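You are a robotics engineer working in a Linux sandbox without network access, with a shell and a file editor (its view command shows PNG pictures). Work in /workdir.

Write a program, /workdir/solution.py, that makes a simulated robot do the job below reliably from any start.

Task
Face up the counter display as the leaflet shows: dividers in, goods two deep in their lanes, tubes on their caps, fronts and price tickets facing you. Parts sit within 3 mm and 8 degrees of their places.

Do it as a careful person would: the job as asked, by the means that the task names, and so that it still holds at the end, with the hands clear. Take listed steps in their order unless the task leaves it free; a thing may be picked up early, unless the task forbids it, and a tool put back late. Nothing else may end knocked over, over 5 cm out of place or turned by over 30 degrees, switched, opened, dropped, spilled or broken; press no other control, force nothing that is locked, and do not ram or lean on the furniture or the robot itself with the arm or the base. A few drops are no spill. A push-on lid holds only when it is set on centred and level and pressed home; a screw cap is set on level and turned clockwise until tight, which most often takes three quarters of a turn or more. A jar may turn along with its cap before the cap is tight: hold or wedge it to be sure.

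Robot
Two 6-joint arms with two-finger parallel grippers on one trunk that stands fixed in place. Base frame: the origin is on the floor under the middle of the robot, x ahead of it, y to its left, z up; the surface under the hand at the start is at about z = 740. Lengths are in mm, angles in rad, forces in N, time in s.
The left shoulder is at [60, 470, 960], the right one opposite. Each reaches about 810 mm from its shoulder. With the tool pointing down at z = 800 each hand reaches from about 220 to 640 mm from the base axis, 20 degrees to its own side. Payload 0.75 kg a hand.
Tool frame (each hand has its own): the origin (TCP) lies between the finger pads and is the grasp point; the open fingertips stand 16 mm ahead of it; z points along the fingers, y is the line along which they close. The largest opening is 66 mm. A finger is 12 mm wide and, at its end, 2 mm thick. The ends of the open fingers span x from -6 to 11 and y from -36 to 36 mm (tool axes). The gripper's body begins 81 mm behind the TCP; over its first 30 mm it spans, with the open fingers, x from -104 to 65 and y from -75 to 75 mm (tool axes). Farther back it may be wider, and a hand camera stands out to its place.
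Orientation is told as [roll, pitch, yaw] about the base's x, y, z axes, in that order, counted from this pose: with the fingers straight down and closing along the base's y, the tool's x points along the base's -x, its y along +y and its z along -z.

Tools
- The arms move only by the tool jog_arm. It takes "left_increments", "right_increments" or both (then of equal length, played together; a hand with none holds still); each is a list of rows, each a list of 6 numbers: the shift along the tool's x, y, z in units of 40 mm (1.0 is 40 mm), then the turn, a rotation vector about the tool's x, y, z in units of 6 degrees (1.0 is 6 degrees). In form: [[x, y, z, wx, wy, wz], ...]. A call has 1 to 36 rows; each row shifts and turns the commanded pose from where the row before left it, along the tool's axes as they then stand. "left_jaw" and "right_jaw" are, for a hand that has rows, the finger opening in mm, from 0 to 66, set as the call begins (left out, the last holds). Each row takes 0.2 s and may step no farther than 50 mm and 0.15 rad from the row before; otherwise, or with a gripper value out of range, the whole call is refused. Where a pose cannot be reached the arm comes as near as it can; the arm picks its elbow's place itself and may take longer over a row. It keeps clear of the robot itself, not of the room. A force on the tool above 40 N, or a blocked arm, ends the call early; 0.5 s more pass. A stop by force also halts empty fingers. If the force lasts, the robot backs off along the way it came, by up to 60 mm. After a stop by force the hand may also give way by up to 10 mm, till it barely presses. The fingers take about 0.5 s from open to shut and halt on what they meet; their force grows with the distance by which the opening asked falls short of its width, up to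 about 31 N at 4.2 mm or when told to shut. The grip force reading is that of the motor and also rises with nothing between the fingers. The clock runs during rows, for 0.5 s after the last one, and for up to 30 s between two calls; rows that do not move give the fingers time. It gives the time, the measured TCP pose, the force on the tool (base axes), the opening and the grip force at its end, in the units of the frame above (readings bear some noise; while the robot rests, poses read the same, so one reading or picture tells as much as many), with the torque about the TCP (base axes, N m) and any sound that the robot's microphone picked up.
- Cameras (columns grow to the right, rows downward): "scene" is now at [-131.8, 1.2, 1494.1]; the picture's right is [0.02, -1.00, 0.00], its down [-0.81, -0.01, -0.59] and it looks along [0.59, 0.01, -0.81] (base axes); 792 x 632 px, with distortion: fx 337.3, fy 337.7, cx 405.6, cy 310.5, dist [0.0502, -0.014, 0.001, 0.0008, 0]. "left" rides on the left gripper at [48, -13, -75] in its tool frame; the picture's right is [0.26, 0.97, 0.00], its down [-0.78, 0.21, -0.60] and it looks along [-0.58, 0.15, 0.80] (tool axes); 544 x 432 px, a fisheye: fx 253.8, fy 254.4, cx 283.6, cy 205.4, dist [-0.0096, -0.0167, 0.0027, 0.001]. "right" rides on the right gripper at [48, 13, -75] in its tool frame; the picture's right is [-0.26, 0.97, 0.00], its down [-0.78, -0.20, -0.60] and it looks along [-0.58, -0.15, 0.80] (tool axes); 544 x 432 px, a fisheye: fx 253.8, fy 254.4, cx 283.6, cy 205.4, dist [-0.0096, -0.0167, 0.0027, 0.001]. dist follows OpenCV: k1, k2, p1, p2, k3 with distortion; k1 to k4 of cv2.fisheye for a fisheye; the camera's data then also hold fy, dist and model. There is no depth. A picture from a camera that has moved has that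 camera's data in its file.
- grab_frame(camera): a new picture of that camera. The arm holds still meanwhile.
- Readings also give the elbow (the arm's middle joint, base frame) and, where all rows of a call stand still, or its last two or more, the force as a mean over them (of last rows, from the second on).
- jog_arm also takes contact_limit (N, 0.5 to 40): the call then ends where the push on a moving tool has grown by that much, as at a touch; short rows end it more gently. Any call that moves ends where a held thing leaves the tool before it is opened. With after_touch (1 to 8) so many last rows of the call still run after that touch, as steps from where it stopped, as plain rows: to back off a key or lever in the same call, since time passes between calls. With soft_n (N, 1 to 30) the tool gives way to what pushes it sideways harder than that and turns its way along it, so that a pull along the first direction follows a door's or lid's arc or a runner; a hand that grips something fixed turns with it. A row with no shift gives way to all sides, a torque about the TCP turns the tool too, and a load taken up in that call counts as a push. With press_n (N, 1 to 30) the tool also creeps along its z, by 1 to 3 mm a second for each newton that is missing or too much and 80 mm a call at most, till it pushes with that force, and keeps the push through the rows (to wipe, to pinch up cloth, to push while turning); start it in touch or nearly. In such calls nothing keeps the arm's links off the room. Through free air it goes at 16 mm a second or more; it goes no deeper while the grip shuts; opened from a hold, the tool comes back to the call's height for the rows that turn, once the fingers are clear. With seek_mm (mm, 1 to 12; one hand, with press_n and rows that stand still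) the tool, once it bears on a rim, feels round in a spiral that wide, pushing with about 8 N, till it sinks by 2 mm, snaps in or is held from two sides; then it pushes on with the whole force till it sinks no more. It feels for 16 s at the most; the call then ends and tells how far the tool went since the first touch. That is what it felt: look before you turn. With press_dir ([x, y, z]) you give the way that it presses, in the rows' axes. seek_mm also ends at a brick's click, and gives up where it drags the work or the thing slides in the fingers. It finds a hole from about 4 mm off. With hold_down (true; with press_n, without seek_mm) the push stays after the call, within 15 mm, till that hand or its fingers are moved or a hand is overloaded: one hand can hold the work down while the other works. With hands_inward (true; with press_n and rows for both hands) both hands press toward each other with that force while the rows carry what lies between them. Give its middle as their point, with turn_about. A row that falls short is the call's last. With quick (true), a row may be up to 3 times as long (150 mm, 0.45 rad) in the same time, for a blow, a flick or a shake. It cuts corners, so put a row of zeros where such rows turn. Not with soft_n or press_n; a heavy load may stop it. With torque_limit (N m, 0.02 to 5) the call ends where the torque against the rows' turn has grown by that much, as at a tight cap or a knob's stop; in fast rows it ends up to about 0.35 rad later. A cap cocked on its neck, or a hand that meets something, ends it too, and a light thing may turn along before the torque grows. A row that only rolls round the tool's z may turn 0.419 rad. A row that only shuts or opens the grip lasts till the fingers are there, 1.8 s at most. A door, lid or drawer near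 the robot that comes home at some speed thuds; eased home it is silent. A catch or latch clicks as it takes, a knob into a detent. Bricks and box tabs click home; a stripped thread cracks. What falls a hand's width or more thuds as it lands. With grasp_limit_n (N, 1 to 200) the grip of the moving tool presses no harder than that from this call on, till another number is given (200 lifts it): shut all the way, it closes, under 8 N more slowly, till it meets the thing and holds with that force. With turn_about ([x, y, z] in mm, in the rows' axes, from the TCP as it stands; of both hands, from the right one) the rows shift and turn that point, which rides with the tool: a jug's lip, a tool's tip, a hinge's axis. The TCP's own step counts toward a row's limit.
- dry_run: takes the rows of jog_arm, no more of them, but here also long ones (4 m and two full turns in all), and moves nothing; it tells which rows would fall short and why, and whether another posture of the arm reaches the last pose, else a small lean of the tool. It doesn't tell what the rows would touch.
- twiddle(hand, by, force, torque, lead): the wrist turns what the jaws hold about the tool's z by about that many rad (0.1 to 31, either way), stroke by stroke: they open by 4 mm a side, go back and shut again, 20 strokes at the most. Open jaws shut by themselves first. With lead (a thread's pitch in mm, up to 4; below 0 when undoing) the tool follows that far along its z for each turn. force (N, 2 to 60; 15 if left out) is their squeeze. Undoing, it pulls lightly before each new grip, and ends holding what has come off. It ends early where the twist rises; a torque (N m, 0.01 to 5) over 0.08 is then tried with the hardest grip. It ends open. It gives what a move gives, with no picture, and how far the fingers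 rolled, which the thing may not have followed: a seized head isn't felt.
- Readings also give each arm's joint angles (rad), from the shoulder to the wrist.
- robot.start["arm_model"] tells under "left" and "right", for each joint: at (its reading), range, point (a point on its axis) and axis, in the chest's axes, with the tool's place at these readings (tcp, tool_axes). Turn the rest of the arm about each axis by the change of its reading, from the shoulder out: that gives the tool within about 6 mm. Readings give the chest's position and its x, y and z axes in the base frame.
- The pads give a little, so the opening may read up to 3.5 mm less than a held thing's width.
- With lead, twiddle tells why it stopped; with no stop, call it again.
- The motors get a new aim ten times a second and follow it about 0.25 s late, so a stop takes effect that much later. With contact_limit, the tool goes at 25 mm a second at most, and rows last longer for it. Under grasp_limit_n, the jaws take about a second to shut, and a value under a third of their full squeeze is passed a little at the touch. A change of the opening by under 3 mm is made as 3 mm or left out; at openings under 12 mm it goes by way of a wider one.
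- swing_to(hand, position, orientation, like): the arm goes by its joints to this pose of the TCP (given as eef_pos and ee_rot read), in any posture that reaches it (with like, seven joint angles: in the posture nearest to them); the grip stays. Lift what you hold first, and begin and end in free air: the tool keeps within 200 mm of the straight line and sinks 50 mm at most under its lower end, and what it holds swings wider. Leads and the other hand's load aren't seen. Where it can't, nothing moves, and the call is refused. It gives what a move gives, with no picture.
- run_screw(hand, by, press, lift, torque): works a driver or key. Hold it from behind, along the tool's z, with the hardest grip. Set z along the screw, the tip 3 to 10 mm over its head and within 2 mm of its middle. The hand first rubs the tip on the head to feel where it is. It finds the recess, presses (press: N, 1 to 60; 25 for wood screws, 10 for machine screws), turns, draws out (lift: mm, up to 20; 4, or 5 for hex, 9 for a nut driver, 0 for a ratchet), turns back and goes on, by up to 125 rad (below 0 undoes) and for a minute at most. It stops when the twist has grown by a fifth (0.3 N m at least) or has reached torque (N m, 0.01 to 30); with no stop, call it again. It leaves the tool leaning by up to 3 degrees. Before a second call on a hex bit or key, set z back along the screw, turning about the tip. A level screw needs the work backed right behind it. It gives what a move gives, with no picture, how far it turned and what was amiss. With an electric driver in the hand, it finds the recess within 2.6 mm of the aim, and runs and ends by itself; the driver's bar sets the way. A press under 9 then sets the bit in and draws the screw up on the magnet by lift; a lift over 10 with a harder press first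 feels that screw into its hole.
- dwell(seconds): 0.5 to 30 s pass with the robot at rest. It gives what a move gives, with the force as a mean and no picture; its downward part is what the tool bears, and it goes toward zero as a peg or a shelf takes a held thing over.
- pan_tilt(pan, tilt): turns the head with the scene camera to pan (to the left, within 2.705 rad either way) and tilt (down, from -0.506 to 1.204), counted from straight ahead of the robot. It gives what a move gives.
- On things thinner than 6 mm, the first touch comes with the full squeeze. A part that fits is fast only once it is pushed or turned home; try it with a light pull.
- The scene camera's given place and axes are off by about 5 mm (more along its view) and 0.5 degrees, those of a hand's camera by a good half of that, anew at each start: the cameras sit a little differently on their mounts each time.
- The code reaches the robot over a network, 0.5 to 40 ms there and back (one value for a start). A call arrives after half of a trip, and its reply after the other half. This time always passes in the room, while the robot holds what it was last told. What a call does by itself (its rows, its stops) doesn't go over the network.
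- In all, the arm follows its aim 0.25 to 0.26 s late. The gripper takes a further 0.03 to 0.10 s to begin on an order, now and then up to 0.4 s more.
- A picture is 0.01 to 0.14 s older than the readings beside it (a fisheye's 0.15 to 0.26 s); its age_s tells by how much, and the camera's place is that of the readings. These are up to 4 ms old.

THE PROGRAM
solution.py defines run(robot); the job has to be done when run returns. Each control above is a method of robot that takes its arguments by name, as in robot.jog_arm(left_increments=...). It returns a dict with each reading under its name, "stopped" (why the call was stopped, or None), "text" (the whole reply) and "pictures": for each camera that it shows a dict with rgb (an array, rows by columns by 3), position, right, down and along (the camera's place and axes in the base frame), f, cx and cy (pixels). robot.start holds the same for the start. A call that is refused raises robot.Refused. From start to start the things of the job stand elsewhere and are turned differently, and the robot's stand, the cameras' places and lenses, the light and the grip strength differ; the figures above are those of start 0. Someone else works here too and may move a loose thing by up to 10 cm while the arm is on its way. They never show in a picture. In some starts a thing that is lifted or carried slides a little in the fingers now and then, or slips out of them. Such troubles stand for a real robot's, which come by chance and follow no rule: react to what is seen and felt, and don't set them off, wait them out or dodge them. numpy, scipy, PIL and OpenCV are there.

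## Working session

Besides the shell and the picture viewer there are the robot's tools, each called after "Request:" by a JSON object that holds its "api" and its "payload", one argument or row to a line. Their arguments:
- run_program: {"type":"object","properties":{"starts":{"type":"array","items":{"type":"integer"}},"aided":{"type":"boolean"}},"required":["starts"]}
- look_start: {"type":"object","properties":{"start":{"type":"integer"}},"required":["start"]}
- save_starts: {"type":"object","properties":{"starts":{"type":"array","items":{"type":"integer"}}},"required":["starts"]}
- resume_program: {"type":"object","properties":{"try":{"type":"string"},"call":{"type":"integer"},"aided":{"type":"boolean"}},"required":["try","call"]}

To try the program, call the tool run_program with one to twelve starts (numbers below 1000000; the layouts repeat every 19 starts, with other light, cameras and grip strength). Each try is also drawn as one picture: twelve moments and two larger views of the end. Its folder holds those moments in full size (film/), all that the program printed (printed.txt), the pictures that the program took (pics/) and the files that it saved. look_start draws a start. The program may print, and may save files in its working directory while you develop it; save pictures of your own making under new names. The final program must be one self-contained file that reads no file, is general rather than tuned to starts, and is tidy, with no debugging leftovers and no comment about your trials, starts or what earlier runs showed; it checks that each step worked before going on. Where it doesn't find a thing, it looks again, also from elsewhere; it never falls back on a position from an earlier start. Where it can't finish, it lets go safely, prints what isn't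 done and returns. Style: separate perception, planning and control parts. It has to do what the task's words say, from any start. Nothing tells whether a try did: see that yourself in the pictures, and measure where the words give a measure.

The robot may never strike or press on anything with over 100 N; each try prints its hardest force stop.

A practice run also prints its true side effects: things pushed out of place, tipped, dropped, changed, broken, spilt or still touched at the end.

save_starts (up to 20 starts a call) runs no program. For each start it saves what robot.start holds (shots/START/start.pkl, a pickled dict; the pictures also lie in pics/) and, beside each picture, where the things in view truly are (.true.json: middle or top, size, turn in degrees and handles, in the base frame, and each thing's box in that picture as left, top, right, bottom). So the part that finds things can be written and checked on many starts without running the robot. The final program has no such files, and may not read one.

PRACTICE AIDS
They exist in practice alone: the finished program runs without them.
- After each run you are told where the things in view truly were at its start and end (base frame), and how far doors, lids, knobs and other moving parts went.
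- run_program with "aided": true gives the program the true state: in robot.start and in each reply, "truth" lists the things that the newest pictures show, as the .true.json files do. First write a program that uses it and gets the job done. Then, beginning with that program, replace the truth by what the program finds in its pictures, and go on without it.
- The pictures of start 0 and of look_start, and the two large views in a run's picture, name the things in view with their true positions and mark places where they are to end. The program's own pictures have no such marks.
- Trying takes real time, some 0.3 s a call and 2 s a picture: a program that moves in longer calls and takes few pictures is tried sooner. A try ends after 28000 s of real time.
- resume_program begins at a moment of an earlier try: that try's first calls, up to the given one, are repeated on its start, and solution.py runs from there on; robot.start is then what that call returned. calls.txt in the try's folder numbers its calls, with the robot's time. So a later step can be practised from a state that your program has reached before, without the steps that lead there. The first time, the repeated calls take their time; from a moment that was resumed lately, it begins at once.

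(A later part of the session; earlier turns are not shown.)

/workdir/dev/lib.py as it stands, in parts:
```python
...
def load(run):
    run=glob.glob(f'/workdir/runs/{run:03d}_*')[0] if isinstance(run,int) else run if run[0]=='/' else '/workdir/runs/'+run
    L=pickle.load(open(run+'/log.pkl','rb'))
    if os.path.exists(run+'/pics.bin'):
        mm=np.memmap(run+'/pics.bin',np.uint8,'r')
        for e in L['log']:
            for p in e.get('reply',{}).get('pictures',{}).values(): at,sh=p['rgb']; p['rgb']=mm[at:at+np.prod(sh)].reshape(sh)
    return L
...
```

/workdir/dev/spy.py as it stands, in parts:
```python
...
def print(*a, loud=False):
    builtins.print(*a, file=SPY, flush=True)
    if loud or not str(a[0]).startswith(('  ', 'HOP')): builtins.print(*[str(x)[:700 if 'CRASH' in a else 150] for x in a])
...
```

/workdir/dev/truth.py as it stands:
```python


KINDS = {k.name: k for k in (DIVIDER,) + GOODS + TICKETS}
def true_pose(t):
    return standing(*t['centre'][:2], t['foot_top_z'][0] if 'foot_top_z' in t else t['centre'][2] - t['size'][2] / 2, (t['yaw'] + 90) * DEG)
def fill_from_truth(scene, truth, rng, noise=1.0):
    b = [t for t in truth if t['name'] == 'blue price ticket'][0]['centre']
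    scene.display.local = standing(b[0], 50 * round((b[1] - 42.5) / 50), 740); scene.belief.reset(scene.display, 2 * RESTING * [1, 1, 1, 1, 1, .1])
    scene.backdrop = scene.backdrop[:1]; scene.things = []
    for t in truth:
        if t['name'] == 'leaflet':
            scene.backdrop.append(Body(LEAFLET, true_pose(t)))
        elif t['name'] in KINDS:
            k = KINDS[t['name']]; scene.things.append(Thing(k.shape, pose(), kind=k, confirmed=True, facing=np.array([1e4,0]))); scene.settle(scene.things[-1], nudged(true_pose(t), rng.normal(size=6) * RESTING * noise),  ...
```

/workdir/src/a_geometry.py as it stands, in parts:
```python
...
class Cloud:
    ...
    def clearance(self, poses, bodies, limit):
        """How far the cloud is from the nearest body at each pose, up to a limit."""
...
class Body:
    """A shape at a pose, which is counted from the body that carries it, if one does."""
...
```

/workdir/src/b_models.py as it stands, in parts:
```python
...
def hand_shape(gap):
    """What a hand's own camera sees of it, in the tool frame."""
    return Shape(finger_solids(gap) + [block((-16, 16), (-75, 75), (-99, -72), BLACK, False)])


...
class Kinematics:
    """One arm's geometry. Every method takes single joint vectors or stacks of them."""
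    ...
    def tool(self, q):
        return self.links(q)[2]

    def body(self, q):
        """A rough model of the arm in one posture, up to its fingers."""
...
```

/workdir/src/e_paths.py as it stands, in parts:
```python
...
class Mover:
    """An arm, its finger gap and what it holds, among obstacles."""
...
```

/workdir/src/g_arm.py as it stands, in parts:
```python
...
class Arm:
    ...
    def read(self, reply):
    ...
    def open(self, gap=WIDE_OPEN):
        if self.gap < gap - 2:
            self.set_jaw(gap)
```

```bash
cd /workdir && cat src/b_things.py; cat dev/fake.py dev/bx.sh
```

```text
# ======================================================================
# Models: the display and the things that go into it
# ======================================================================
# The display's frame lies on the table under the middle of the ticket rack, x toward the back.
# A thing's frame lies in the middle of its foot, and its front faces -x.

DECK_Z, GROOVE_Z, SLOT_Z = 30.0, 20.0, 18.0
RACK_TOP, RACK_Z = 16.0, 4.0
TICKET_PINCH_Z = 40.0
YAWS = np.arange(24) * 15 * DEG
SLOT_X, GROOVE_X, FRONT_ROW_X, BACK_ROW_X = 81.5, 168.0, 136.8, 193.7
LANE_Y = (120.0, 40.0, -40.0, -120.0)
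GROOVE_Y = (80.0, 0.0, -80.0)
RACK_Y = (127.5, 42.5, -42.5, -127.5)
TABLE_X, TABLE_Y = (-128.0, 620.0), (-650.0, 650.0)


def slotted(xs, half_width, zs, colour, slot_xs, slot_ys, half_length):
    """A plate with a row of slots through it."""
    cuts = sorted([-half_width, half_width] + [y + s * half_length for y in slot_ys for s in (-1, 1)])
    return ([block(ends, (-half_width, half_width), zs, colour) for ends in zip(xs, slot_xs)]
            + [block(slot_xs, ys, zs, colour) for ys in zip(cuts[::2], cuts[1::2])])


def display_shape():
    deck, wall, rack, width = (190, 193, 198), (143, 146, 150), (132, 136, 140), (-165.8, 165.8)
    solids = slotted((106.5, 227.8), 165.8, (0, 29.7), deck, (111.0, 224.0), GROOVE_Y, 9.25)
    solids += slotted((72.2, 106.5), 165.8, (0, 29.7), deck, (77.9, 85.1), LANE_Y, 36.3)
    solids += slotted((-13.9, 13.9), 170.4, (0, 15.9), rack, (-4.5, 4.5), RACK_Y, 37.3)
    solids += [block((109, 226), (-100, 100), (0, 19.6), (157, 161, 167)),
               block((76, 88), (-160, 160), (0, SLOT_Z), (140, 142, 150), False),
               block((-12.2, 12.2), (-192.7, 192.7), (0, 1.5), rack)]
    walls = [block((227.8, 232.7), width, (0, 99.0), wall), block((105.5, 108.25), width, (29.7, 44.9), (188, 203, 213))]
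    walls += [block((108.25, 227.8), (162.3 * side, 165.8 * side), (29.7, 74.2), wall) for side in (-1, 1)]
    for y, ink in zip(LANE_Y, [(286, 172, 124), (120, 138, 202), (295, 300, 300), (135, 183, 148)]):
        solids += [block((227.5, 227.8), (y - 37, y + 37), (74.4, 94.5), ink),
                   block((72.0, 72.2), (y - 37, y + 37), (4.8, 24.8), 0.85 * np.array(ink))]
    hull = [block((72.2, 232.7), width, (0, DECK_Z)), block((-14, 14), (-171, 171), (0, RACK_TOP)),
            block((-13, 13), (-194, 194), (0, 3)), block((165, 191), (-190, 190), (0, 3))]
    return Shape(solids + walls, hull + walls)


DISPLAY = display_shape()
TABLE = Shape([block(TABLE_X, TABLE_Y, (-1, 0), TABLE_COLOUR, False)], [block(TABLE_X, TABLE_Y, (-60, 0))])
CARTONS = Shape([block((462, 620), (side * 255, side * 610), (0, 290), (235, 185, 135), False) for side in (-1, 1)], motley=True)
LEAFLET = Shape([Solid([(x + dx, y, z) for x, z in ((-94, 0), (52, 265)) for dx in (0, 2) for y in (-210, 210)], (300, 300, 297))],
                [Solid([(x, y, z) for x, z in ((-98, 0), (98, 0), (45, 268), (60, 268)) for y in (-213, 213)])], motley=True)


def sunk_depth(point):
    """How deep a point of the display's frame lies under the top of the deck or the rack."""
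    depth = DISPLAY.hull.cast(point + 40 * UP, -UP[None])[0][0]
    return 40 - depth if depth < 38 else 0.0


def rectangle(half_width, low, high):
    return np.array([(-half_width, low), (half_width, low), (half_width, high), (-half_width, high)], float)


def ellipse(half_width, low, high, count=32):
    angle = np.arange(count) * 2 * np.pi / count
    return np.c_[half_width * np.cos(angle), (low + high) / 2 + (high - low) / 2 * np.sin(angle)]


def lotus(half_width, low, high):
    half = np.array([(0, 0.04), (0.4, 0), (0.7, 0.08), (0.9, 0.27), (1, 0.52), (0.68, 0.55), (0.62, 0.86), (0.24, 0.78)])
    return np.vstack([half, [(0, 1)], half[:0:-1] * [-1, 1]]) * [half_width, high - low] + [0, low]


def painter(colour, front, back):
    """A colour function from a ground colour and each face's prints, as (outline in y and z, ink)."""
    sheets = np.full((2, 840, 320, 3), colour, np.float32)
    for sheet, prints in zip(sheets, (front, back)):
        for outline, ink in prints:
            cv2.fillPoly(sheet, [np.rint((outline + [40, 0]) * 4).astype(np.int32)], tuple(map(float, ink)))

    def paint(points):
        column, row = np.clip(np.rint((points[:, 1:] + [40, 0]) * 4), 0, [319, 839]).astype(int).T
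        return sheets[(points[:, 0] > 0).astype(int), row, column]
    return paint


def printed_line(outline, depth):
    """A closed outline in y and z laid on the surface x = depth(y, z)."""
    ends = zip(outline, np.roll(outline, -1, 0))
    flat = np.vstack([np.linspace(a, b, 2 + int(np.linalg.norm(b - a) / 6))[:-1] for a, b in ends] + [outline[:1]])
    return np.c_[np.broadcast_to(depth(*flat.T), len(flat)), flat]


def tube_section(z, width, height):
    """Half the width and half the thickness of a tube at a height."""
    rise = np.clip((z - 24) / (height - 31), 0, 1)
    return 22 + (width / 2 - 22) * rise ** 1.08, 22 - 21 * rise ** 1.85


def tube_shape(width, height, colour, cap, accent, label):
    def rings(levels, count):
        angle = np.arange(count) * 2 * np.pi / count
        wide, thick = tube_section(np.array(levels)[:, None], width, height)
        return np.stack(np.broadcast_arrays(thick * np.cos(angle), wide * np.sin(angle), np.c_[levels]), -1).reshape(-1, 3)

    def depth(y, z):
        wide, thick = tube_section(z, width, height)
        return thick * np.sqrt(np.maximum(1 - (y / wide) ** 2, 0))

    def up(*parts):
        return 24 + (height - 24) * np.array(parts)

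    band = (rectangle(40, 0, *up(0.098)), accent)
    oval, leaf = ellipse(0.345 * width, *up(0.276, 0.746)), lotus(0.106 * (height - 24), *up(0.752, 0.885))
    panel, code = rectangle(width / 3, *up(0.115, 0.905)), rectangle(14, *up(0.15, 0.25))
    rim, name, text = ellipse(0.345 * width + 0.6, *up(0.272, 0.75)), rectangle(18, *up(0.49, 0.56)), rectangle(17, *up(0.29, 0.88))
    paint = painter(colour, [band, (rim, accent), (oval, label), (name, 0.72 * np.array(label)), (leaf, accent)],
                    [band, (panel, label), (text, 0.92 * np.array(label)), (code, (205, 200, 190))])
    crimp = corners((-1.2, 1.2), (-width / 2, width / 2), (height - 7, height))
    solids = [Solid(np.vstack([rings([0.0], 24) * [0.97, 0.97, 1], rings([2.0, 24.0], 24)]), cap),
              Solid(rings(np.linspace(24, height - 7, 8), 24), paint),
              Solid(np.vstack([crimp, corners((-1.2, 1.2), (-20, 20), (height - 40,))]), colour)]
    hull = Solid(np.vstack([rings(np.r_[0, up(0.2, 0.5, 0.75)], 12) * [1.04, 1.01, 1], crimp]))
    marks = [printed_line(outline, lambda y, z: -depth(y, z)) for outline in (oval, leaf)]
    marks += [printed_line(outline, depth) for outline in (panel, code)]
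    return Shape(solids, [hull], marks)


def box_shape():
    leaf, code = lotus(18.5, 68, 93), rectangle(18, 14, 35)
    paint = painter((122, 169, 120), [(leaf, (210, 233, 186))], [(code, (203, 205, 186))])
    marks = [printed_line(leaf, lambda y, z: -22), printed_line(code, lambda y, z: 22)]
    return Shape([block((-22, 22), (-25, 25), (0, 135), paint)], marks=marks)


def divider_shape():
    blade = [(end * (43.5 + 11.5 * np.cos(a)), y, 43.5 + 11.5 * np.sin(a))
             for end in (1, -1) for a in np.linspace(0, np.pi / 2, 5) for y in (-1.9, 1.9)]
    colour = (85, 83, 80)
    return Shape([block((-55, 55), (-7.9, 7.9), (0, 10), colour),
                  Solid(np.vstack([blade, corners((-55, 55), (-1.9, 1.9), (4,))]), colour)])


def ticket_shape(colour):
    """The screen stands out against a coloured frame; on a white ticket only the price and the code do."""
    screen, price, code = rectangle(29, 16, 44), rectangle(13, 27, 35.5) + (5.8, 0), rectangle(5.7, 25.5, 37.5) - (20.7, 0)
    prints = [(screen, (200, 198, 182))] if np.ptp(colour) > 30 else [(outline, (170, 168, 155)) for outline in (price, code)]
    return Shape([block((-2.5, 2.5), (-35, 35), (0, 52), painter(colour, prints, []))],
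                 marks=[printed_line(outline, lambda y, z: -2.5) for outline, _ in prints])


@dataclass
class Grasp:
    """A tool pose in a thing's frame, with the finger gap around the thing and on it.

    A grasp that steers may be begun at an angle: closing the fingers turns the thing into line.
    """
    pose: np.ndarray
    gap: float
    width: float
    cost: float
    steers: bool = False


def grasps_at(point, azimuths, tilts, gap, width, cost=0.0, steers=False):
    """Grasps with the fingers closing level; the tool leans toward an azimuth, camera uppermost."""
    return [Grasp(pose(turn_z(a * DEG) @ turn_y(-t * DEG) @ turn_x(np.pi), point), gap, width,
                  cost + (t < 0) * 0.4 + abs(wrap(a, 90)) / 60, steers)
            for a in azimuths for t in tilts]


def drawn_back(distance, grasps):
    """The same grasps, so much nearer to the fingertips."""
    return [replace(g, pose=g.pose @ pose(None, (0, 0, -distance))) for g in grasps]


def tube_grasps(width, height):
    wide, thick = tube_section(92, width, height)
    body = [g for a in range(0, 360, 15) for g in grasps_at(
        (0, 0, 92), (a,), (56, 62, 68, 75, 82), WIDE_OPEN, 2 * np.hypot(wide * np.cos(a * DEG), thick * np.sin(a * DEG)))]
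    return (body + drawn_back(8, grasps_at((0, 0, 76), (0, 180), (62, 74, 86), WIDE_OPEN, 51, 1.5))
            + grasps_at((0, 0, height + 1), (90, -90), (-25, -12, 0, 12, 25), 28, 6, 0.5, True)
            + drawn_back(7, grasps_at((0, 0, height - 9.5), (90, -90), (38, 50, 62, 74, 86), 28, 6, 1.3, True)))


def box_grasps():
    tilts = (-25, -12, 0, 12, 25, 38, 50, 62, 74, 86)
    return [g for z, some, cost in ((116, tilts, 0), (80, tilts[-3:], 1.5)) for g in
            grasps_at((0, 0, z), (0, 180), some, WIDE_OPEN, 50, cost) + grasps_at((0, 0, z), (90, -90), some, 62, 44, cost + 0.2)]


def divider_grasps():
    return [g for x in (0, -20, 20, -38, 38) for g in grasps_at((x, 0, 47), (0, 180), (-20, 0, 15, 30, 42, 54), 28, 3.8, (x / 30) ** 2)]


def ticket_grasps():
    """Grasps of the top edge with just the fingertips."""
    return drawn_back(16, [g for y in (0, -18, 18) for tilt in range(-48, 49, 12)
                           for g in grasps_at((0, y, TICKET_PINCH_Z), (90, -90), (tilt,), 20, 5, abs(y) / 30 + (tilt / 40) ** 2)])


@dataclass(eq=False)
class Kind:
    """A sort of thing: its looks, how to take it, its mass in kg and the turn after which it looks the same.

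    sides are the rotations in which it comes to lie when it falls over.
    """
    name: str
    shape: Shape
    grasps: list
    mass: float
    sides: tuple = ()
    period: float = 2 * np.pi
    round: bool = False

    @cached_property
    def twins(self):
        """The ways round that only its prints tell apart: two, and for a plain block two more on its head."""
        signs = [(1, 1, 1), (-1, -1, 1), (1, -1, -1), (-1, 1, -1)][:4 if len(self.shape.solids) == 1 else 2]
        return np.array([pose(np.diag(sign), self.shape.centre - sign * self.shape.centre) for sign in signs])

    @cached_property
    def stances(self):
        """Trial poses on a spot, by twin and yaw: first upright, then lying on each of its sides."""
        rests = [pose(side, -np.r_[(side @ self.shape.centre)[:2], (self.shape.points @ side[2]).min()]) for side in self.sides]
        turns = pose(turn_z(YAWS))
        return [turns[:12] @ self.twins[:2, None]] + [turns[:48 // len(self.twins)] @ rest @ self.twins[:, None] for rest in rests]

    @cached_property
    def cloud(self):
        return Cloud(np.vstack([solid.surface(7) for solid in self.shape.hull.solids]))

    @cached_property
    def tools(self):
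        return np.array([grasp.pose for grasp in self.grasps])


def tube(name, width, height, mass, *colours):
    body = Body(tube_shape(width, height, *colours), pose())
    grasps = [g for g in tube_grasps(width, height)
              if min(hand_cloud(hand, g.gap).clearance(g.pose[None], [body], 5)[0] for hand in SIDES) > 3]
    return Kind(f"{name} tube", body.shape, grasps, mass, (turn_y(96 * DEG),), round=True)


DIVIDER = Kind("lane divider", divider_shape(), divider_grasps(), 0.03, period=np.pi)
GOODS = (tube("orange", 67, 190, 0.1, (276, 150, 78), (105, 115, 93), (105, 125, 98), (284, 264, 228)),
         tube("navy", 70, 200, 0.1, (88, 95, 130), (195, 143, 120), (235, 175, 155), (269, 260, 250)),
         tube("white", 66, 170, 0.1, (282, 282, 266), (123, 100, 78), (140, 180, 120), (246, 262, 229)),
         Kind("green serum box", box_shape(), box_grasps(), 0.1, (turn_y(90 * DEG), turn_x(90 * DEG))))
TICKETS = tuple(Kind(f"{name} price ticket", ticket_shape(colour), ticket_grasps(), 0.02) for name, colour in
                [("orange", (245, 150, 100)), ("blue", (88, 102, 165)), ("white", (225, 223, 212)), ("green", (110, 158, 120))])
STOCK = TICKETS + 2 * (GOODS[0], GOODS[1], GOODS[3]) + 3 * (DIVIDER,) + 2 * (GOODS[2],)


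@dataclass(eq=False)
class Place:
    """Where a kind of thing belongs, in which step, from how high it is lowered there and how deep it sinks.

    It is lowered by setback behind its place, which keeps the front row off the display's lip.
    """
    name: str
    kind: Kind
    local: np.ndarray
    step: int
    lift: float
    depth: float = 0.0
    setback: float = 0.0


PLACES = ([Place(f"groove {n}", DIVIDER, standing(GROOVE_X, y, GROOVE_Z), 1, 38, DECK_Z - GROOVE_Z) for n, y in enumerate(GROOVE_Y, 1)]
          + [Place(f"{row} of lane {n}", kind, standing(x, y, DECK_Z), step, 56, 0, setback)
             for row, x, step, setback in (("back", BACK_ROW_X, 2, 0), ("front", FRONT_ROW_X, 3, 3))
             for n, (kind, y) in enumerate(zip(GOODS, LANE_Y), 1)]
          + [Place(f"slot {n}", kind, standing(SLOT_X, y, SLOT_Z), 4, 30, DECK_Z - SLOT_Z) for n, (kind, y) in enumerate(zip(TICKETS, LANE_Y), 1)])


@dataclass(eq=False)
class Thing(Body):
    """One of the things of the job; place is set once it has been put there.

    A missing thing keeps the pose at which it was last seen. votes is the pictures' evidence for each trial yaw of
    its stance, and facing that for each of its twins; confirmed tells that a hand's camera has seen it well where
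    it is now, and was_seen that one ever has; looks counts the pictures taken to make sure of it.
    """
    kind: Kind = None
    place: Place = None
    missing: bool = False
    votes: np.ndarray = None
    facing: np.ndarray = None
    confirmed: bool = False
    was_seen: bool = False
    looks: int = 0

    @property
    def stance(self):
        """The trial poses of the way in which it stands or lies."""
        return max(self.kind.stances, key=lambda ways: abs(ways[0, 0, 2, :3] @ self.pose[2, :3]))

    @property
    def spot(self):
        """The point of the ground under its middle."""
        return np.r_[self.centre[:2], transform(self.pose, self.shape.points)[:, 2].min()]

    def turn_from(self, other):
        """By what angle it is turned from another pose, whichever way round."""
        return np.linalg.norm(turn_vector((inverse(other) @ self.pose @ self.kind.twins)[:, :3, :3]), axis=1).min()

    @property
    def is_loose(self):
        """Whether it stands on the bare table, where anyone may move it."""
        return self.place is None and self.carrier is None and not self.missing and self.kind not in TICKETS
import sys; exec(open('/workdir/dev/lib.py').read()); os.chdir('/tmp')
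exec(open('/workdir/dev/rec.py').read()); exec(open('/workdir/dev/spy.py').read())
SAG_PER_TORQUE*=0; SAG_PER_LOAD*=0; PLAY*=0; PLAY_PER_TORQUE*=0
class Fake:
    class Refused(Exception): pass
    def __init__(s, st, risk):
        s.start=pickle.load(open(f'/workdir/shots/{st}/start.pkl','rb')); tr={}; s.risk=risk; s.rng=np.random.default_rng(st)
        for c in ('scene','left','right'):
            for t in json.load(open(f'/workdir/shots/{st}/pics/000_{c}.true.json'))['things']: tr[(t['name'],*t['centre'])]=t
        s.truth=list(tr.values()); s.K={h:Kinematics(h) for h in SIDES}
        s.q={h:np.delete(np.array(s.start[h+'_joint angles']),2) for h in SIDES}; s.t=0; s.gap={h:66. for h in SIDES}; s.carry=None
    def reply(s,stop=None):
        r={'stopped':stop,'t':s.t,'text':''}
        for h in s.q:
            q=s.q[h]; T=s.K[h].tool(q); c=s.carry
            if c and c.arm.hand==h and c.thing.carrier and c.goal is not None and s.gap[h]==0:
                if s.key is not c.goal: s.key=c.goal; s.local=c.thing.local
                foot=(T@s.local)[:3,3]; d=c.goal.pose[2,3]-foot[2]
                if d>0 and np.linalg.norm(foot[:2]-c.goal.pose[:2,3])<30: T=shifted(T,d*UP); o=s.K[h].solve(T); q=o[np.argmin(np.abs(o-q).max(1))]
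            r[h+'_eef_pos']=T[:3,3]; r[h+'_ee_rot']=Rotation.from_matrix(T[:3,:3]@TOOL_DOWN).as_euler('xyz'); r[h+'_joint angles']=np.insert(q,2,0); r[h+'_finger_gap']=s.gap[h] or s.width; r[h+'_grasp_force']=0
        return r
    key=None
    def swing_to(s,hand,position,orientation,like): s.q[hand]=np.delete(np.array(like),2); s.t+=1.5; return s.reply()
    def jog_arm(s,**kw):
        stop=None
        for h in s.q:
            if kw.get(h+'_jaw')==0: s.width=s.carry.hop.grasp.width*(s.rng.random()>s.risk*3)
            s.gap[h]=kw.get(h+'_jaw',s.gap[h])
            for row in kw.get(h+'_increments',[]):
                row=np.array(row); T=s.K[h].tool(s.q[h])@pose(turn(row[3:]*6*DEG),row[:3]*40); o=s.K[h].solve(T); s.q[h]=o[np.argmin(np.abs(o-s.q[h]).max(1))]; s.t+=.2
            if h+'_increments' in kw and s.rng.random()<s.risk and s.carry:
                stop='fake stop'
                if s.gap[h]==0 and s.rng.random()<.3 and s.carry.goal is None: s.width=0; stop='left the tool'
        s.t+=.5
        return s.reply(stop)
def survey(rig):
    fill_from_truth(rig.scene,F.truth,rig.rng); rig.park(); rig.head=HeadSense(View(F.start['pictures']['scene']),rig.scene.belief)
def look(rig,sense,**k):
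    for t in rig.scene.things: t.confirmed=True; t.facing=np.array([1e4,0])
    return {t:1 for t in rig.scene.things}
Rig.survey,Rig.look=survey,look; HandSense.find_mount=lambda s,p,r:setattr(s,'mount',inverse(r)@View(p).pose)
_ci=Carry.__init__
def ci(c,*a): _ci(c,*a); F.carry=c
Carry.__init__=ci; Recorder.save=lambda s:None
F=Fake(int(sys.argv[1]),float(sys.argv[2]) if len(sys.argv)>2 else 0); SPY=open('/tmp/spy%s.txt'%sys.argv[1],'w'); run(F)
#!/bin/bash
cd /workdir; cat src/*.py dev/rec.py "${@/#/dev/}" > solution.py
```

```bash
cd /workdir && export OMP_NUM_THREADS=1 OPENBLAS_NUM_THREADS=1 && python dev/an27.py 020_start5 r 462 492 | cut -c1-170; grep -n -E "#4[5-9][0-9]" runs/020_start5/spy.txt | head -20 | cut -c1-220; cat dev/spy.py
```

```text
463 t 1070 dt 1.8 5 jaw 66.0 q2 0.834 -> 0.834 lag   -2.0   38.5  -16.3 tq 9.9 ext   -0.5    0.3    0.1 q [ 0.92  0.83  1.26 -1.65 -0.53 -1.72]
464 t 1073 dt 2.5 10 jaw 66.0 q2 0.834 -> 0.960 lag    0.4   43.3  -16.7 tq 10.5 ext   -0.2    0.5    0.1 q [ 0.95  0.96  1.07 -1.74 -0.49 -1.59]
465 t 1074 dt 1.5 5 jaw 66.0 q2 0.960 -> 0.958 lag    0.4   41.3  -16.7 tq 10.4 ext    0.3   -0.0   -0.1 q [ 0.95  0.96  1.07 -1.75 -0.5  -1.59]
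466 t 1076 dt 1.6 4 jaw 0.0 q2 0.958 -> 0.958 lag   -1.6   41.3  -16.7 tq 11.1 ext    0.4   -0.1    0.1 q [ 0.95  0.96  1.07 -1.76 -0.5  -1.58]
467 t 1079 dt 2.7 16 jaw 0.0 q2 0.958 -> 0.846 lag   27.7  152.6 -168.7 tq 10.8 ext   -0.1   -0.4   -0.1 q [ 0.93  0.85  1.14 -1.81 -0.53 -1.53]
469 t 1082 dt 2.8 11 jaw 0.0 q2 0.846 -> 0.733 lag   -2.5   34.3    5.9 tq 10.5 ext   -0.1    0.1   -0.7 q [ 0.91  0.73  1.21 -1.89 -0.56 -1.45]
470 t 1086 dt 3.4 14 jaw 0.0 q2 0.733 -> 0.499 lag   -3.0   24.7   12.4 tq 9.5 ext   -0.0    1.1    1.7 q [ 0.89  0.5   1.31 -2.62 -0.58 -0.38]
471 t 1087 dt 1.7 4 jaw 66.0 q2 0.499 -> 0.499 lag   -3.0   24.7    8.4 tq 8.9 ext   -0.2    0.3    0.4 q [ 0.89  0.5   1.3  -2.62 -0.59 -0.38]
473 t 1091 dt 4.0 8 jaw 66.0 q2 0.499 -> 0.536 lag   -2.0   28.5    7.2 tq 9.1 ext   -0.3    0.5    0.3 q [ 0.84  0.54  1.26 -2.35 -0.53 -0.55]
475 t 1095 dt 4.0 10 jaw 66.0 q2 0.536 -> 0.555 lag    1.7   26.8    6.3 tq 9.1 ext    0.3    0.8    1.5 q [ 0.79  0.56  1.19 -2.34 -0.84 -0.82]
477 t 1105 dt 10.1 36 jaw 66.0 q2 0.555 -> 0.689 lag   -1.2    7.6   -1.0 tq 9.8 ext   -0.3   -1.3   -0.6 q [ 0.84  0.69  1.24 -0.13  0.07  0.62]
478 t 1112 dt 6.1 28 jaw 66.0 q2 0.689 -> 0.784 lag   -0.4   33.8    7.6 tq 9.8 ext    0.1    0.3    0.1 q [0.87 0.78 1.27 1.41 0.64 1.46]
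481 t 1115 dt 3.5 12 jaw 66.0 q2 0.784 -> 0.951 lag   -0.5   32.0    5.1 tq 10.5 ext   -0.2    0.5    0.0 q [0.93 0.95 1.03 1.3  0.58 1.63]
483 t 1118 dt 2.6 10 jaw 66.0 q2 0.951 -> 1.096 lag    0.6   30.7    5.0 tq 11.0 ext    0.1   -0.3   -0.1 q [0.97 1.1  0.79 1.17 0.58 1.8 ]
484 t 1119 dt 1.6 5 jaw 66.0 q2 1.096 -> 1.096 lag    0.6   26.0    7.0 tq 11.0 ext    0.2    0.5    0.8 q [0.97 1.1  0.79 1.18 0.57 1.8 ]
485 t 1121 dt 1.5 5 jaw 66.0 q2 1.096 -> 1.107 lag    0.6   33.1    7.0 tq 11.0 ext    0.2    0.0   -0.0 q [0.97 1.11 0.79 1.19 0.58 1.78]
486 t 1122 dt 1.5 5 jaw 66.0 q2 1.107 -> 1.101 lag    0.6   31.0   16.0 tq 11.0 ext   -1.0    1.1    0.4 q [0.97 1.1  0.8  1.19 0.57 1.78]
487 t 1124 dt 1.5 4 jaw 0.0 q2 1.101 -> 1.101 lag    0.6   31.0   16.0 tq 11.7 ext   -0.8   -0.3   -0.7 q [0.97 1.1  0.8  1.19 0.57 1.78]
488 t 1128 dt 3.8 16 jaw 0.0 q2 1.101 -> 0.843 lag   -1.2   35.5   14.2 tq 10.8 ext    0.8    1.8    1.0 q [0.92 0.84 1.12 1.29 0.59 1.63]
489 t 1130 dt 2.6 10 jaw 0.0 q2 0.843 -> 0.483 lag   -0.7   33.0    6.0 tq 9.4 ext   -0.4    1.2    0.2 q [0.92 0.48 1.37 1.29 0.59 1.63]
490 t 1135 dt 5.1 23 jaw 0.0 q2 0.483 -> 0.138 lag    0.9   25.3   10.0 tq 6.3 ext    0.2    0.8    0.8 q [ 0.64  0.14  2.14  1.4  -0.57  2.18]
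237:  #450 r d 0.4/0.1 [D89 *gsb83] err 0.0 0.6 0.5 yaw 0.3 tilt 0/0.2 at -26.0 305.6 0.0 0.5s
238:  #452 l d 0.4/0.1 [*gsb72] err 0.1 0.6 0.5 yaw 0.3 tilt 0/0.2 at -25.9 305.6 0.0 0.1s
239:  #453 r d 0.3/0.0 [D90 *gsb85] err 0.2 0.6 0.5 yaw 0.3 tilt 0/0.2 at -25.8 305.6 0.0 0.6s
240:HOP #453 t=1043 green serum box    [388. 158.] -> front of lane 4  ( 137 -120    0) r h116 tilt 62 az   0 lift 30 tw 0 lean 0 cost 6.4
241:  #459 s d 0.0/0.0 [D87 *gsb89]  0.3s
242:  #460 r d 0.6/0.2 [D64 *gsb97] err 0.0 0.6 0.5 yaw 0.2 tilt 0/0.2 at -26.0 305.6 0.0 0.2s
243:  #462 r d 0.2/0.0 [D85 *gsb94] err -0.0 0.5 0.5 yaw 0.2 tilt 0/0.2 at -26.0 305.6 0.0 0.2s
245:  TROUBLE #469 the right arm was stopped: stopped in row 8 (right hand): the held thing left the tool; the commanded pose is now the measured one
247:  #472 r d 0.7/0.1 [D74 gsb35]  [gsb TURN 163] [gsb JUMP 32] 1.9s
248:  #474 r d 0.3/0.0 [D84]  [gsb TURN 167] [gsb JUMP 14] 2.0s
249:  #476 r d 0.1/0.1 [D79]  0.7s
250:HOP #476 t=1095 green serum box    [390. 190.] -> front of lane 4  ( 137 -120    0) r h116 tilt 62 az   0 lift 30 tw 0 lean 0 cost 7.6
251:  #479 s d 0.0/0.0 [D89 *gsb84]  0.3s
252:  #480 r d 0.8/0.1 [D75 *gsb96] err -0.6 0.9 0.3 yaw 0.4 tilt 0/0.1 at -23.9 337.8 -0.2 0.1s
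253:  #482 r d 0.1/0.0 [*gsb95] err -0.6 0.8 0.3 yaw 0.0 tilt 0/0.1 at -23.9 337.7 -0.2 0.1s
256:  #492 r d 0.5/0.2 [D72 *gsb89] err 1.2 -0.8 -0.9 yaw 0.0 tilt 1/0.6 at 92.6 -122.2 107.6 in hand 2.5 -0.2 0.4|-0.0 0.2 -0.0 1.4s
257:  #493 l d 0.5/0.1 [D78 *gsb98] err 0.6 -1.0 -0.1 yaw 0.0 tilt 1/0.5 at 91.9 -122.4 108.4 in hand 3.0 -0.2 -0.3|-0.0 0.1 -0.1 0.9s
258:  #495 r d 0.8/0.1 [D70 *gsb74] err 1.3 -0.4 -1.5 yaw 0.1 tilt 1/0.4 at 137.6 -121.3 44.0 in hand 2.6 -0.2 0.1|-0.1 -0.0 -0.1 0.8s
259:  #496 l d 1.0/0.1 [D78 *gsb73] err 1.2 -0.5 -1.2 yaw 0.0 tilt 1/0.4 at 137.4 -121.3 44.3 in hand 2.8 -0.2 -0.2|-0.1 0.0 -0.1 0.9s


import time, traceback, builtins, resource
SPY = open('spy.txt', 'w')
MOST_CALLS = 1700
class Budget(BaseException): pass
def print(*a, loud=False):
    builtins.print(*a, file=SPY, flush=True)
    if loud or not str(a[0]).startswith(('  ', 'HOP')): builtins.print(*[str(x)[:700 if 'CRASH' in a else 150] for x in a])
def fm(v, k=1): return ' '.join('%.1f' % (x * k) for x in v)
def last(robot): return next((e['reply'] for e in robot.log[::-1] if 't' in e.get('reply', {})), robot.start)
def short(b): return ''.join(w[0] for w in b.kind.name.split()) if isinstance(b, Thing) else 'D'
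def describe(sc, hop):
    g = hop.grasp.pose; z = g[:3, 2]; goal = inverse(sc.display.pose) @ hop.target.pose
    return '%-18s %s -> %-16s (%4.0f %4.0f %4.0f) %s h%3.0f tilt %2.0f az %3.0f lift %.0f tw %.0f lean %.0f cost %.1f' % (hop.thing.kind.name, np.round(hop.thing.pose[:2, 3]), hop.place.name if hop.place else 'spot', *goal[:2, 3], yaw_of(goal) / DEG, hop.source.arm.hand[0], g[2, 3], np.arccos(-z[2]) / DEG, np.arctan2(-g[0, 1], g[1, 1]) / DEG % 180, hop.source.lift, hop.source.twist / DEG, tilt_of(goal) / DEG, hop.cost)
def truth_of(robot, scene, thing):
    """true foot (display frame), yaw, tilt"""
    if 'truth' not in robot.start: return None
    b = [t for t in robot.start['truth'] if t['name'] == 'blue price ticket'][0]['centre']; origin = np.array([b[0], 50 * round((b[1] - 42.5) / 50), 740])
    truth = next((e['reply']['truth'] for e in robot.log[::-1] if e['name'] == 'grab_frame' and 'truth' in e.get('reply', {})), [])
    mine = transform(inverse(scene.display.pose), thing.centre); tr = [t for t in truth if t['name'] == thing.kind.name]
    if not tr: return None
    t = min(tr, key=lambda t: np.linalg.norm(t['centre'] - origin - mine)); yaw = (t['yaw'] + 90) * DEG
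    return t['centre'] - origin + 1.4 * thing.kind.round * np.array([np.cos(yaw), np.sin(yaw), 0]), yaw, t['tilt']
def truth_error(robot, scene, thing):
    t = truth_of(robot, scene, thing)
    if t is None: return ''
    local = inverse(scene.display.pose) @ thing.pose
    return 'err %s yaw %.1f tilt %s/%.1f' % (fm(transform(local, thing.shape.centre) - t[0]), wrap(yaw_of(local) - t[1], thing.kind.period) / DEG, t[2], tilt_of(thing.pose) / DEG)
def placed_text(robot, scene, thing):
    off = inverse(scene.where(thing.place)) @ thing.pose; t = truth_of(robot, scene, thing)
    text = 'believed %s %.0f/%.0f' % (fm(off[:3, 3]), wrap(yaw_of(off), thing.kind.period) / DEG, tilt_of(off) / DEG)
    if t: text += ' true %s %.0f/%s' % (fm(t[0] - transform(thing.place.local, thing.shape.centre)), wrap(t[1], thing.kind.period) / DEG, t[2])
    return text
def spy(robot, job):
    rig, scene = job.rig, job.scene; look = rig.finder.look; state = dict(focus=None, troubles=0, hops=0)
    def watched(sense, view, *a, **k):
        if len(robot.log) > MOST_CALLS: raise Budget
        t0 = time.time(); before = sense.body.pose; was = [(t.missing, t.centre, t.pose) for t in scene.things]; seen = look(sense, view, *a, **k); d = difference(sense.body.pose, before); f = state['focus']
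        robot.note(kind='pic', hand=sense.name, camera=view.pose, gain=view.gain, tool=sense.body.pose, gap=rig.arms[sense.name].gap if sense.name in SIDES else 0, arms={a.hand: (a.q, a.gap) for a in rig.arms.values()}, display=scene.display.pose, things=[(t.kind.name, t.pose, t.missing) for t in scene.things], seen={scene.things.index(b) if b in scene.things else -1: v for b, v in seen.items()})
        extra = ''
        if f is not None and sense.name != 'scene':
            extra = truth_error(robot, scene, f) + ' at %s' % fm((inverse(scene.display.pose) @ f.pose)[:3, 3])
            if f.carrier is not None:
                g = state['grasp']; e = difference(f.local, inverse(g.pose)); extra += ' in hand %s|%s' % (fm(transform(f.local, g.pose[:3, 3])), fm(e[3:], 1 / DEG))
        for t, (m, c, p) in zip(scene.things, was):
            if not m and np.linalg.norm(difference(p, t.pose)[3:]) > .5: extra += ' [%s TURN %.0f]' % (short(t), np.linalg.norm(difference(p, t.pose)[3:]) / DEG)
            if t.missing != m and (len(robot.log) > 30 or t.missing): extra += ' [%s %s]' % (short(t), 'LOST' if t.missing else 'found')
            elif not m and np.linalg.norm(t.centre - c) > 5: extra += ' [%s JUMP %.0f]' % (short(t), np.linalg.norm(t.centre - c))
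        print('  #%d %s d %.1f/%.1f [%s] %s %.1fs' % (len(robot.log), sense.name[0], np.linalg.norm(d[:3]), np.linalg.norm(d[3:]) / DEG, ' '.join('%s%s%.0f' % ('*' if b is f else '', short(b), 100 * v) for b, v in seen.items() if b is f or v < .5 or b is scene.display), extra, time.time() - t0))
        return seen
    rig.finder.look = watched
    run, pick, touch, check = Carry.run, Carry.pick, Carry.touch_down, Job.check
    def my_run(c):
        state.update(focus=c.thing, grasp=c.hop.grasp, hops=state['hops'] + 1)
        print('HOP #%d t=%.0f' % (len(robot.log), last(robot)['t']), describe(scene, c.hop)); robot.note(kind='hop', text=describe(scene, c.hop))
        try: run(c)
        except Trouble as e:
            print('  TROUBLE #%d' % len(robot.log), e); state['troubles'] += 1
            if state['troubles'] > 10: raise Budget
            raise
        finally: state['focus'] = None; robot.save()
        if c.thing.place: print('  PLACED', placed_text(robot, scene, c.thing))
        elif c.hop.place: print('  DIVERTED')
    def my_pick(c):
        pick(c); print('  holds: gap %.1f (width %.1f) grip %.1f' % (c.arm.gap, c.hop.grasp.width, last(robot)[c.arm.hand + '_grasp_force']))
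    def my_touch(c):
        n, p = len(robot.log), c.pressure(); touch(c); print('  touch: pressure %.1f -> %.1f in %d, height %.1f off %s' % (p, c.pressure(), len(robot.log) - n, c.height(), fm(c.thing.pose[:2, 3] - c.goal.pose[:2, 3])))
    post = rig.post_watcher
    def my_post(arm, thing, visit):
        t0 = time.time(); w = post(arm, thing, visit)
        if w is None: print('  NO WATCHER')
        else:
            e = (w.body.pose @ w.mount)[:3, 3] - transform(visit.pose, thing.shape.centre)
            print('  watcher far %.0f az %.0f elev %.0f across %.2f' % (np.linalg.norm(e), np.arctan2(-e[1], -e[0]) / DEG, np.arcsin(unit(e)[2]) / DEG, abs(unit(e) @ visit.arm.tool(visit.postures[GRIP])[:3, 1])))
        return w
    rig.post_watcher = my_post
    def my_check(j, step):
        ok = check(j, step); print('  CHECK step', step, ok)
        for t in sorted([t for t in scene.things if t.place and (t.place.step == step or step == 4)], key=lambda t: PLACES.index(t.place)): print('   ', t.place.name, placed_text(robot, scene, t))
        return ok
    Carry.run, Carry.pick, Carry.touch_down, Job.check = my_run, my_pick, my_touch, my_check
    return state
_run, _init = run, Job.__init__
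def run(robot):
    robot = Recorder(robot); t0 = time.time(); states = []
    def init(job, r): _init(job, r); states.append(spy(robot, job))
    Job.__init__ = init
    try: _run(robot)
    except Budget: print('BUDGET')
    except Exception: print('CRASH', traceback.format_exc()[-700:])
    finally:
        print('END calls %d hops %d t %.0f real %.0f cpu %.0f MB %d' % (len(robot.log), states[0]['hops'], last(robot)['t'], time.time() - t0, time.process_time(), resource.getrusage(0).ru_maxrss >> 10)); robot.save()
```

```bash
cd /workdir && export OMP_NUM_THREADS=1 OPENBLAS_NUM_THREADS=1 && sed -n 1,200p dev/lib.py | grep -n "^def " ; cat > dev/an29.py <<'E'
import sys; exec(open('/workdir/dev/lib.py').read())
K={h:Kinematics(h) for h in SIDES}
for run in sys.argv[1:]:
    if not os.path.exists(run+'/log.pkl'): continue
    L=load(os.path.abspath(run)); out=[]
    for i,e in enumerate(L['log'],1):
        r=e.get('reply')
        if not r or e['name']!='jog_arm': continue
        q={h:np.delete(r[h+'_joint angles'],2) for h in SIDES}
        if min(np.abs(q[h]-PARK).max() for h in SIDES)<0.3: continue
        h=[h for h in SIDES if h+'_increments' in e['kw']][0]; o=[x for x in SIDES if x!=h][0]
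        c=Mover(K[h],[K[o].body(q[o]),Body(hand_shape(66),K[o].tool(q[o]))]).clearance(q[h],40)[0]
        if c<18 or r['stopped']: out.append('%d:%.0f%s'%(i,c,'!' if r['stopped'] and 'other arm' in r['stopped'] else '?' if r['stopped'] else ''))
    print(run[-11:],*out)
E
python dev/an29.py runs/021_* runs/022_* | cut -c1-400; grep -h "other arm" runs/022_*/printed.txt | cut -c1-250
```

```text
4:def load(run):
12:def tile(ims,name,n=3):
16:def overlay(view,sets,scale=2):
26:def show(view,tracked,bodies,scale=2,reach=2):
30:def read_pose(r,h): return pose(Rotation.from_euler('xyz',r[h+'_ee_rot']).as_matrix()@TOOL_DOWN,r[h+'_eef_pos'])
31:def upright(view,at,fov=60,size=(260,400),im=None):
38:def replay(L,call):
46:def pics(run,calls,n=3,scale=1,name='a.png',dots=True):
51:def calls(run,a,b):
58:def truth_at(L,call):
62:def single(L,call,name,near,spread=3,fix=None):
69:def plot(series,size=(320,260),title=''):
80:def frames(s):
82:def events(run,thr=3):
105:def full(L,n):
108:def scene_at(L,call):
021_start26
021_start27 824:8
021_start28 569:40? 693:40? 798:17 801:-2 804:5 942:18 945:15 948:14
021_start29 815:15 818:16 819:16 820:16 828:15 831:9
021_start30 927:12 930:12 1017:17
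022_start31 979:7 982:-4 985:1 1006:16 1023:18 1108:-1 1111:-18 1114:-21 1116:-21 1117:-21
022_start32 799:14 802:12
022_start33 851:5 854:13
022_start34 407:40? 810:8 813:-8 816:-17 818:-17 819:-17
022_start38
022_start45 849:15
```

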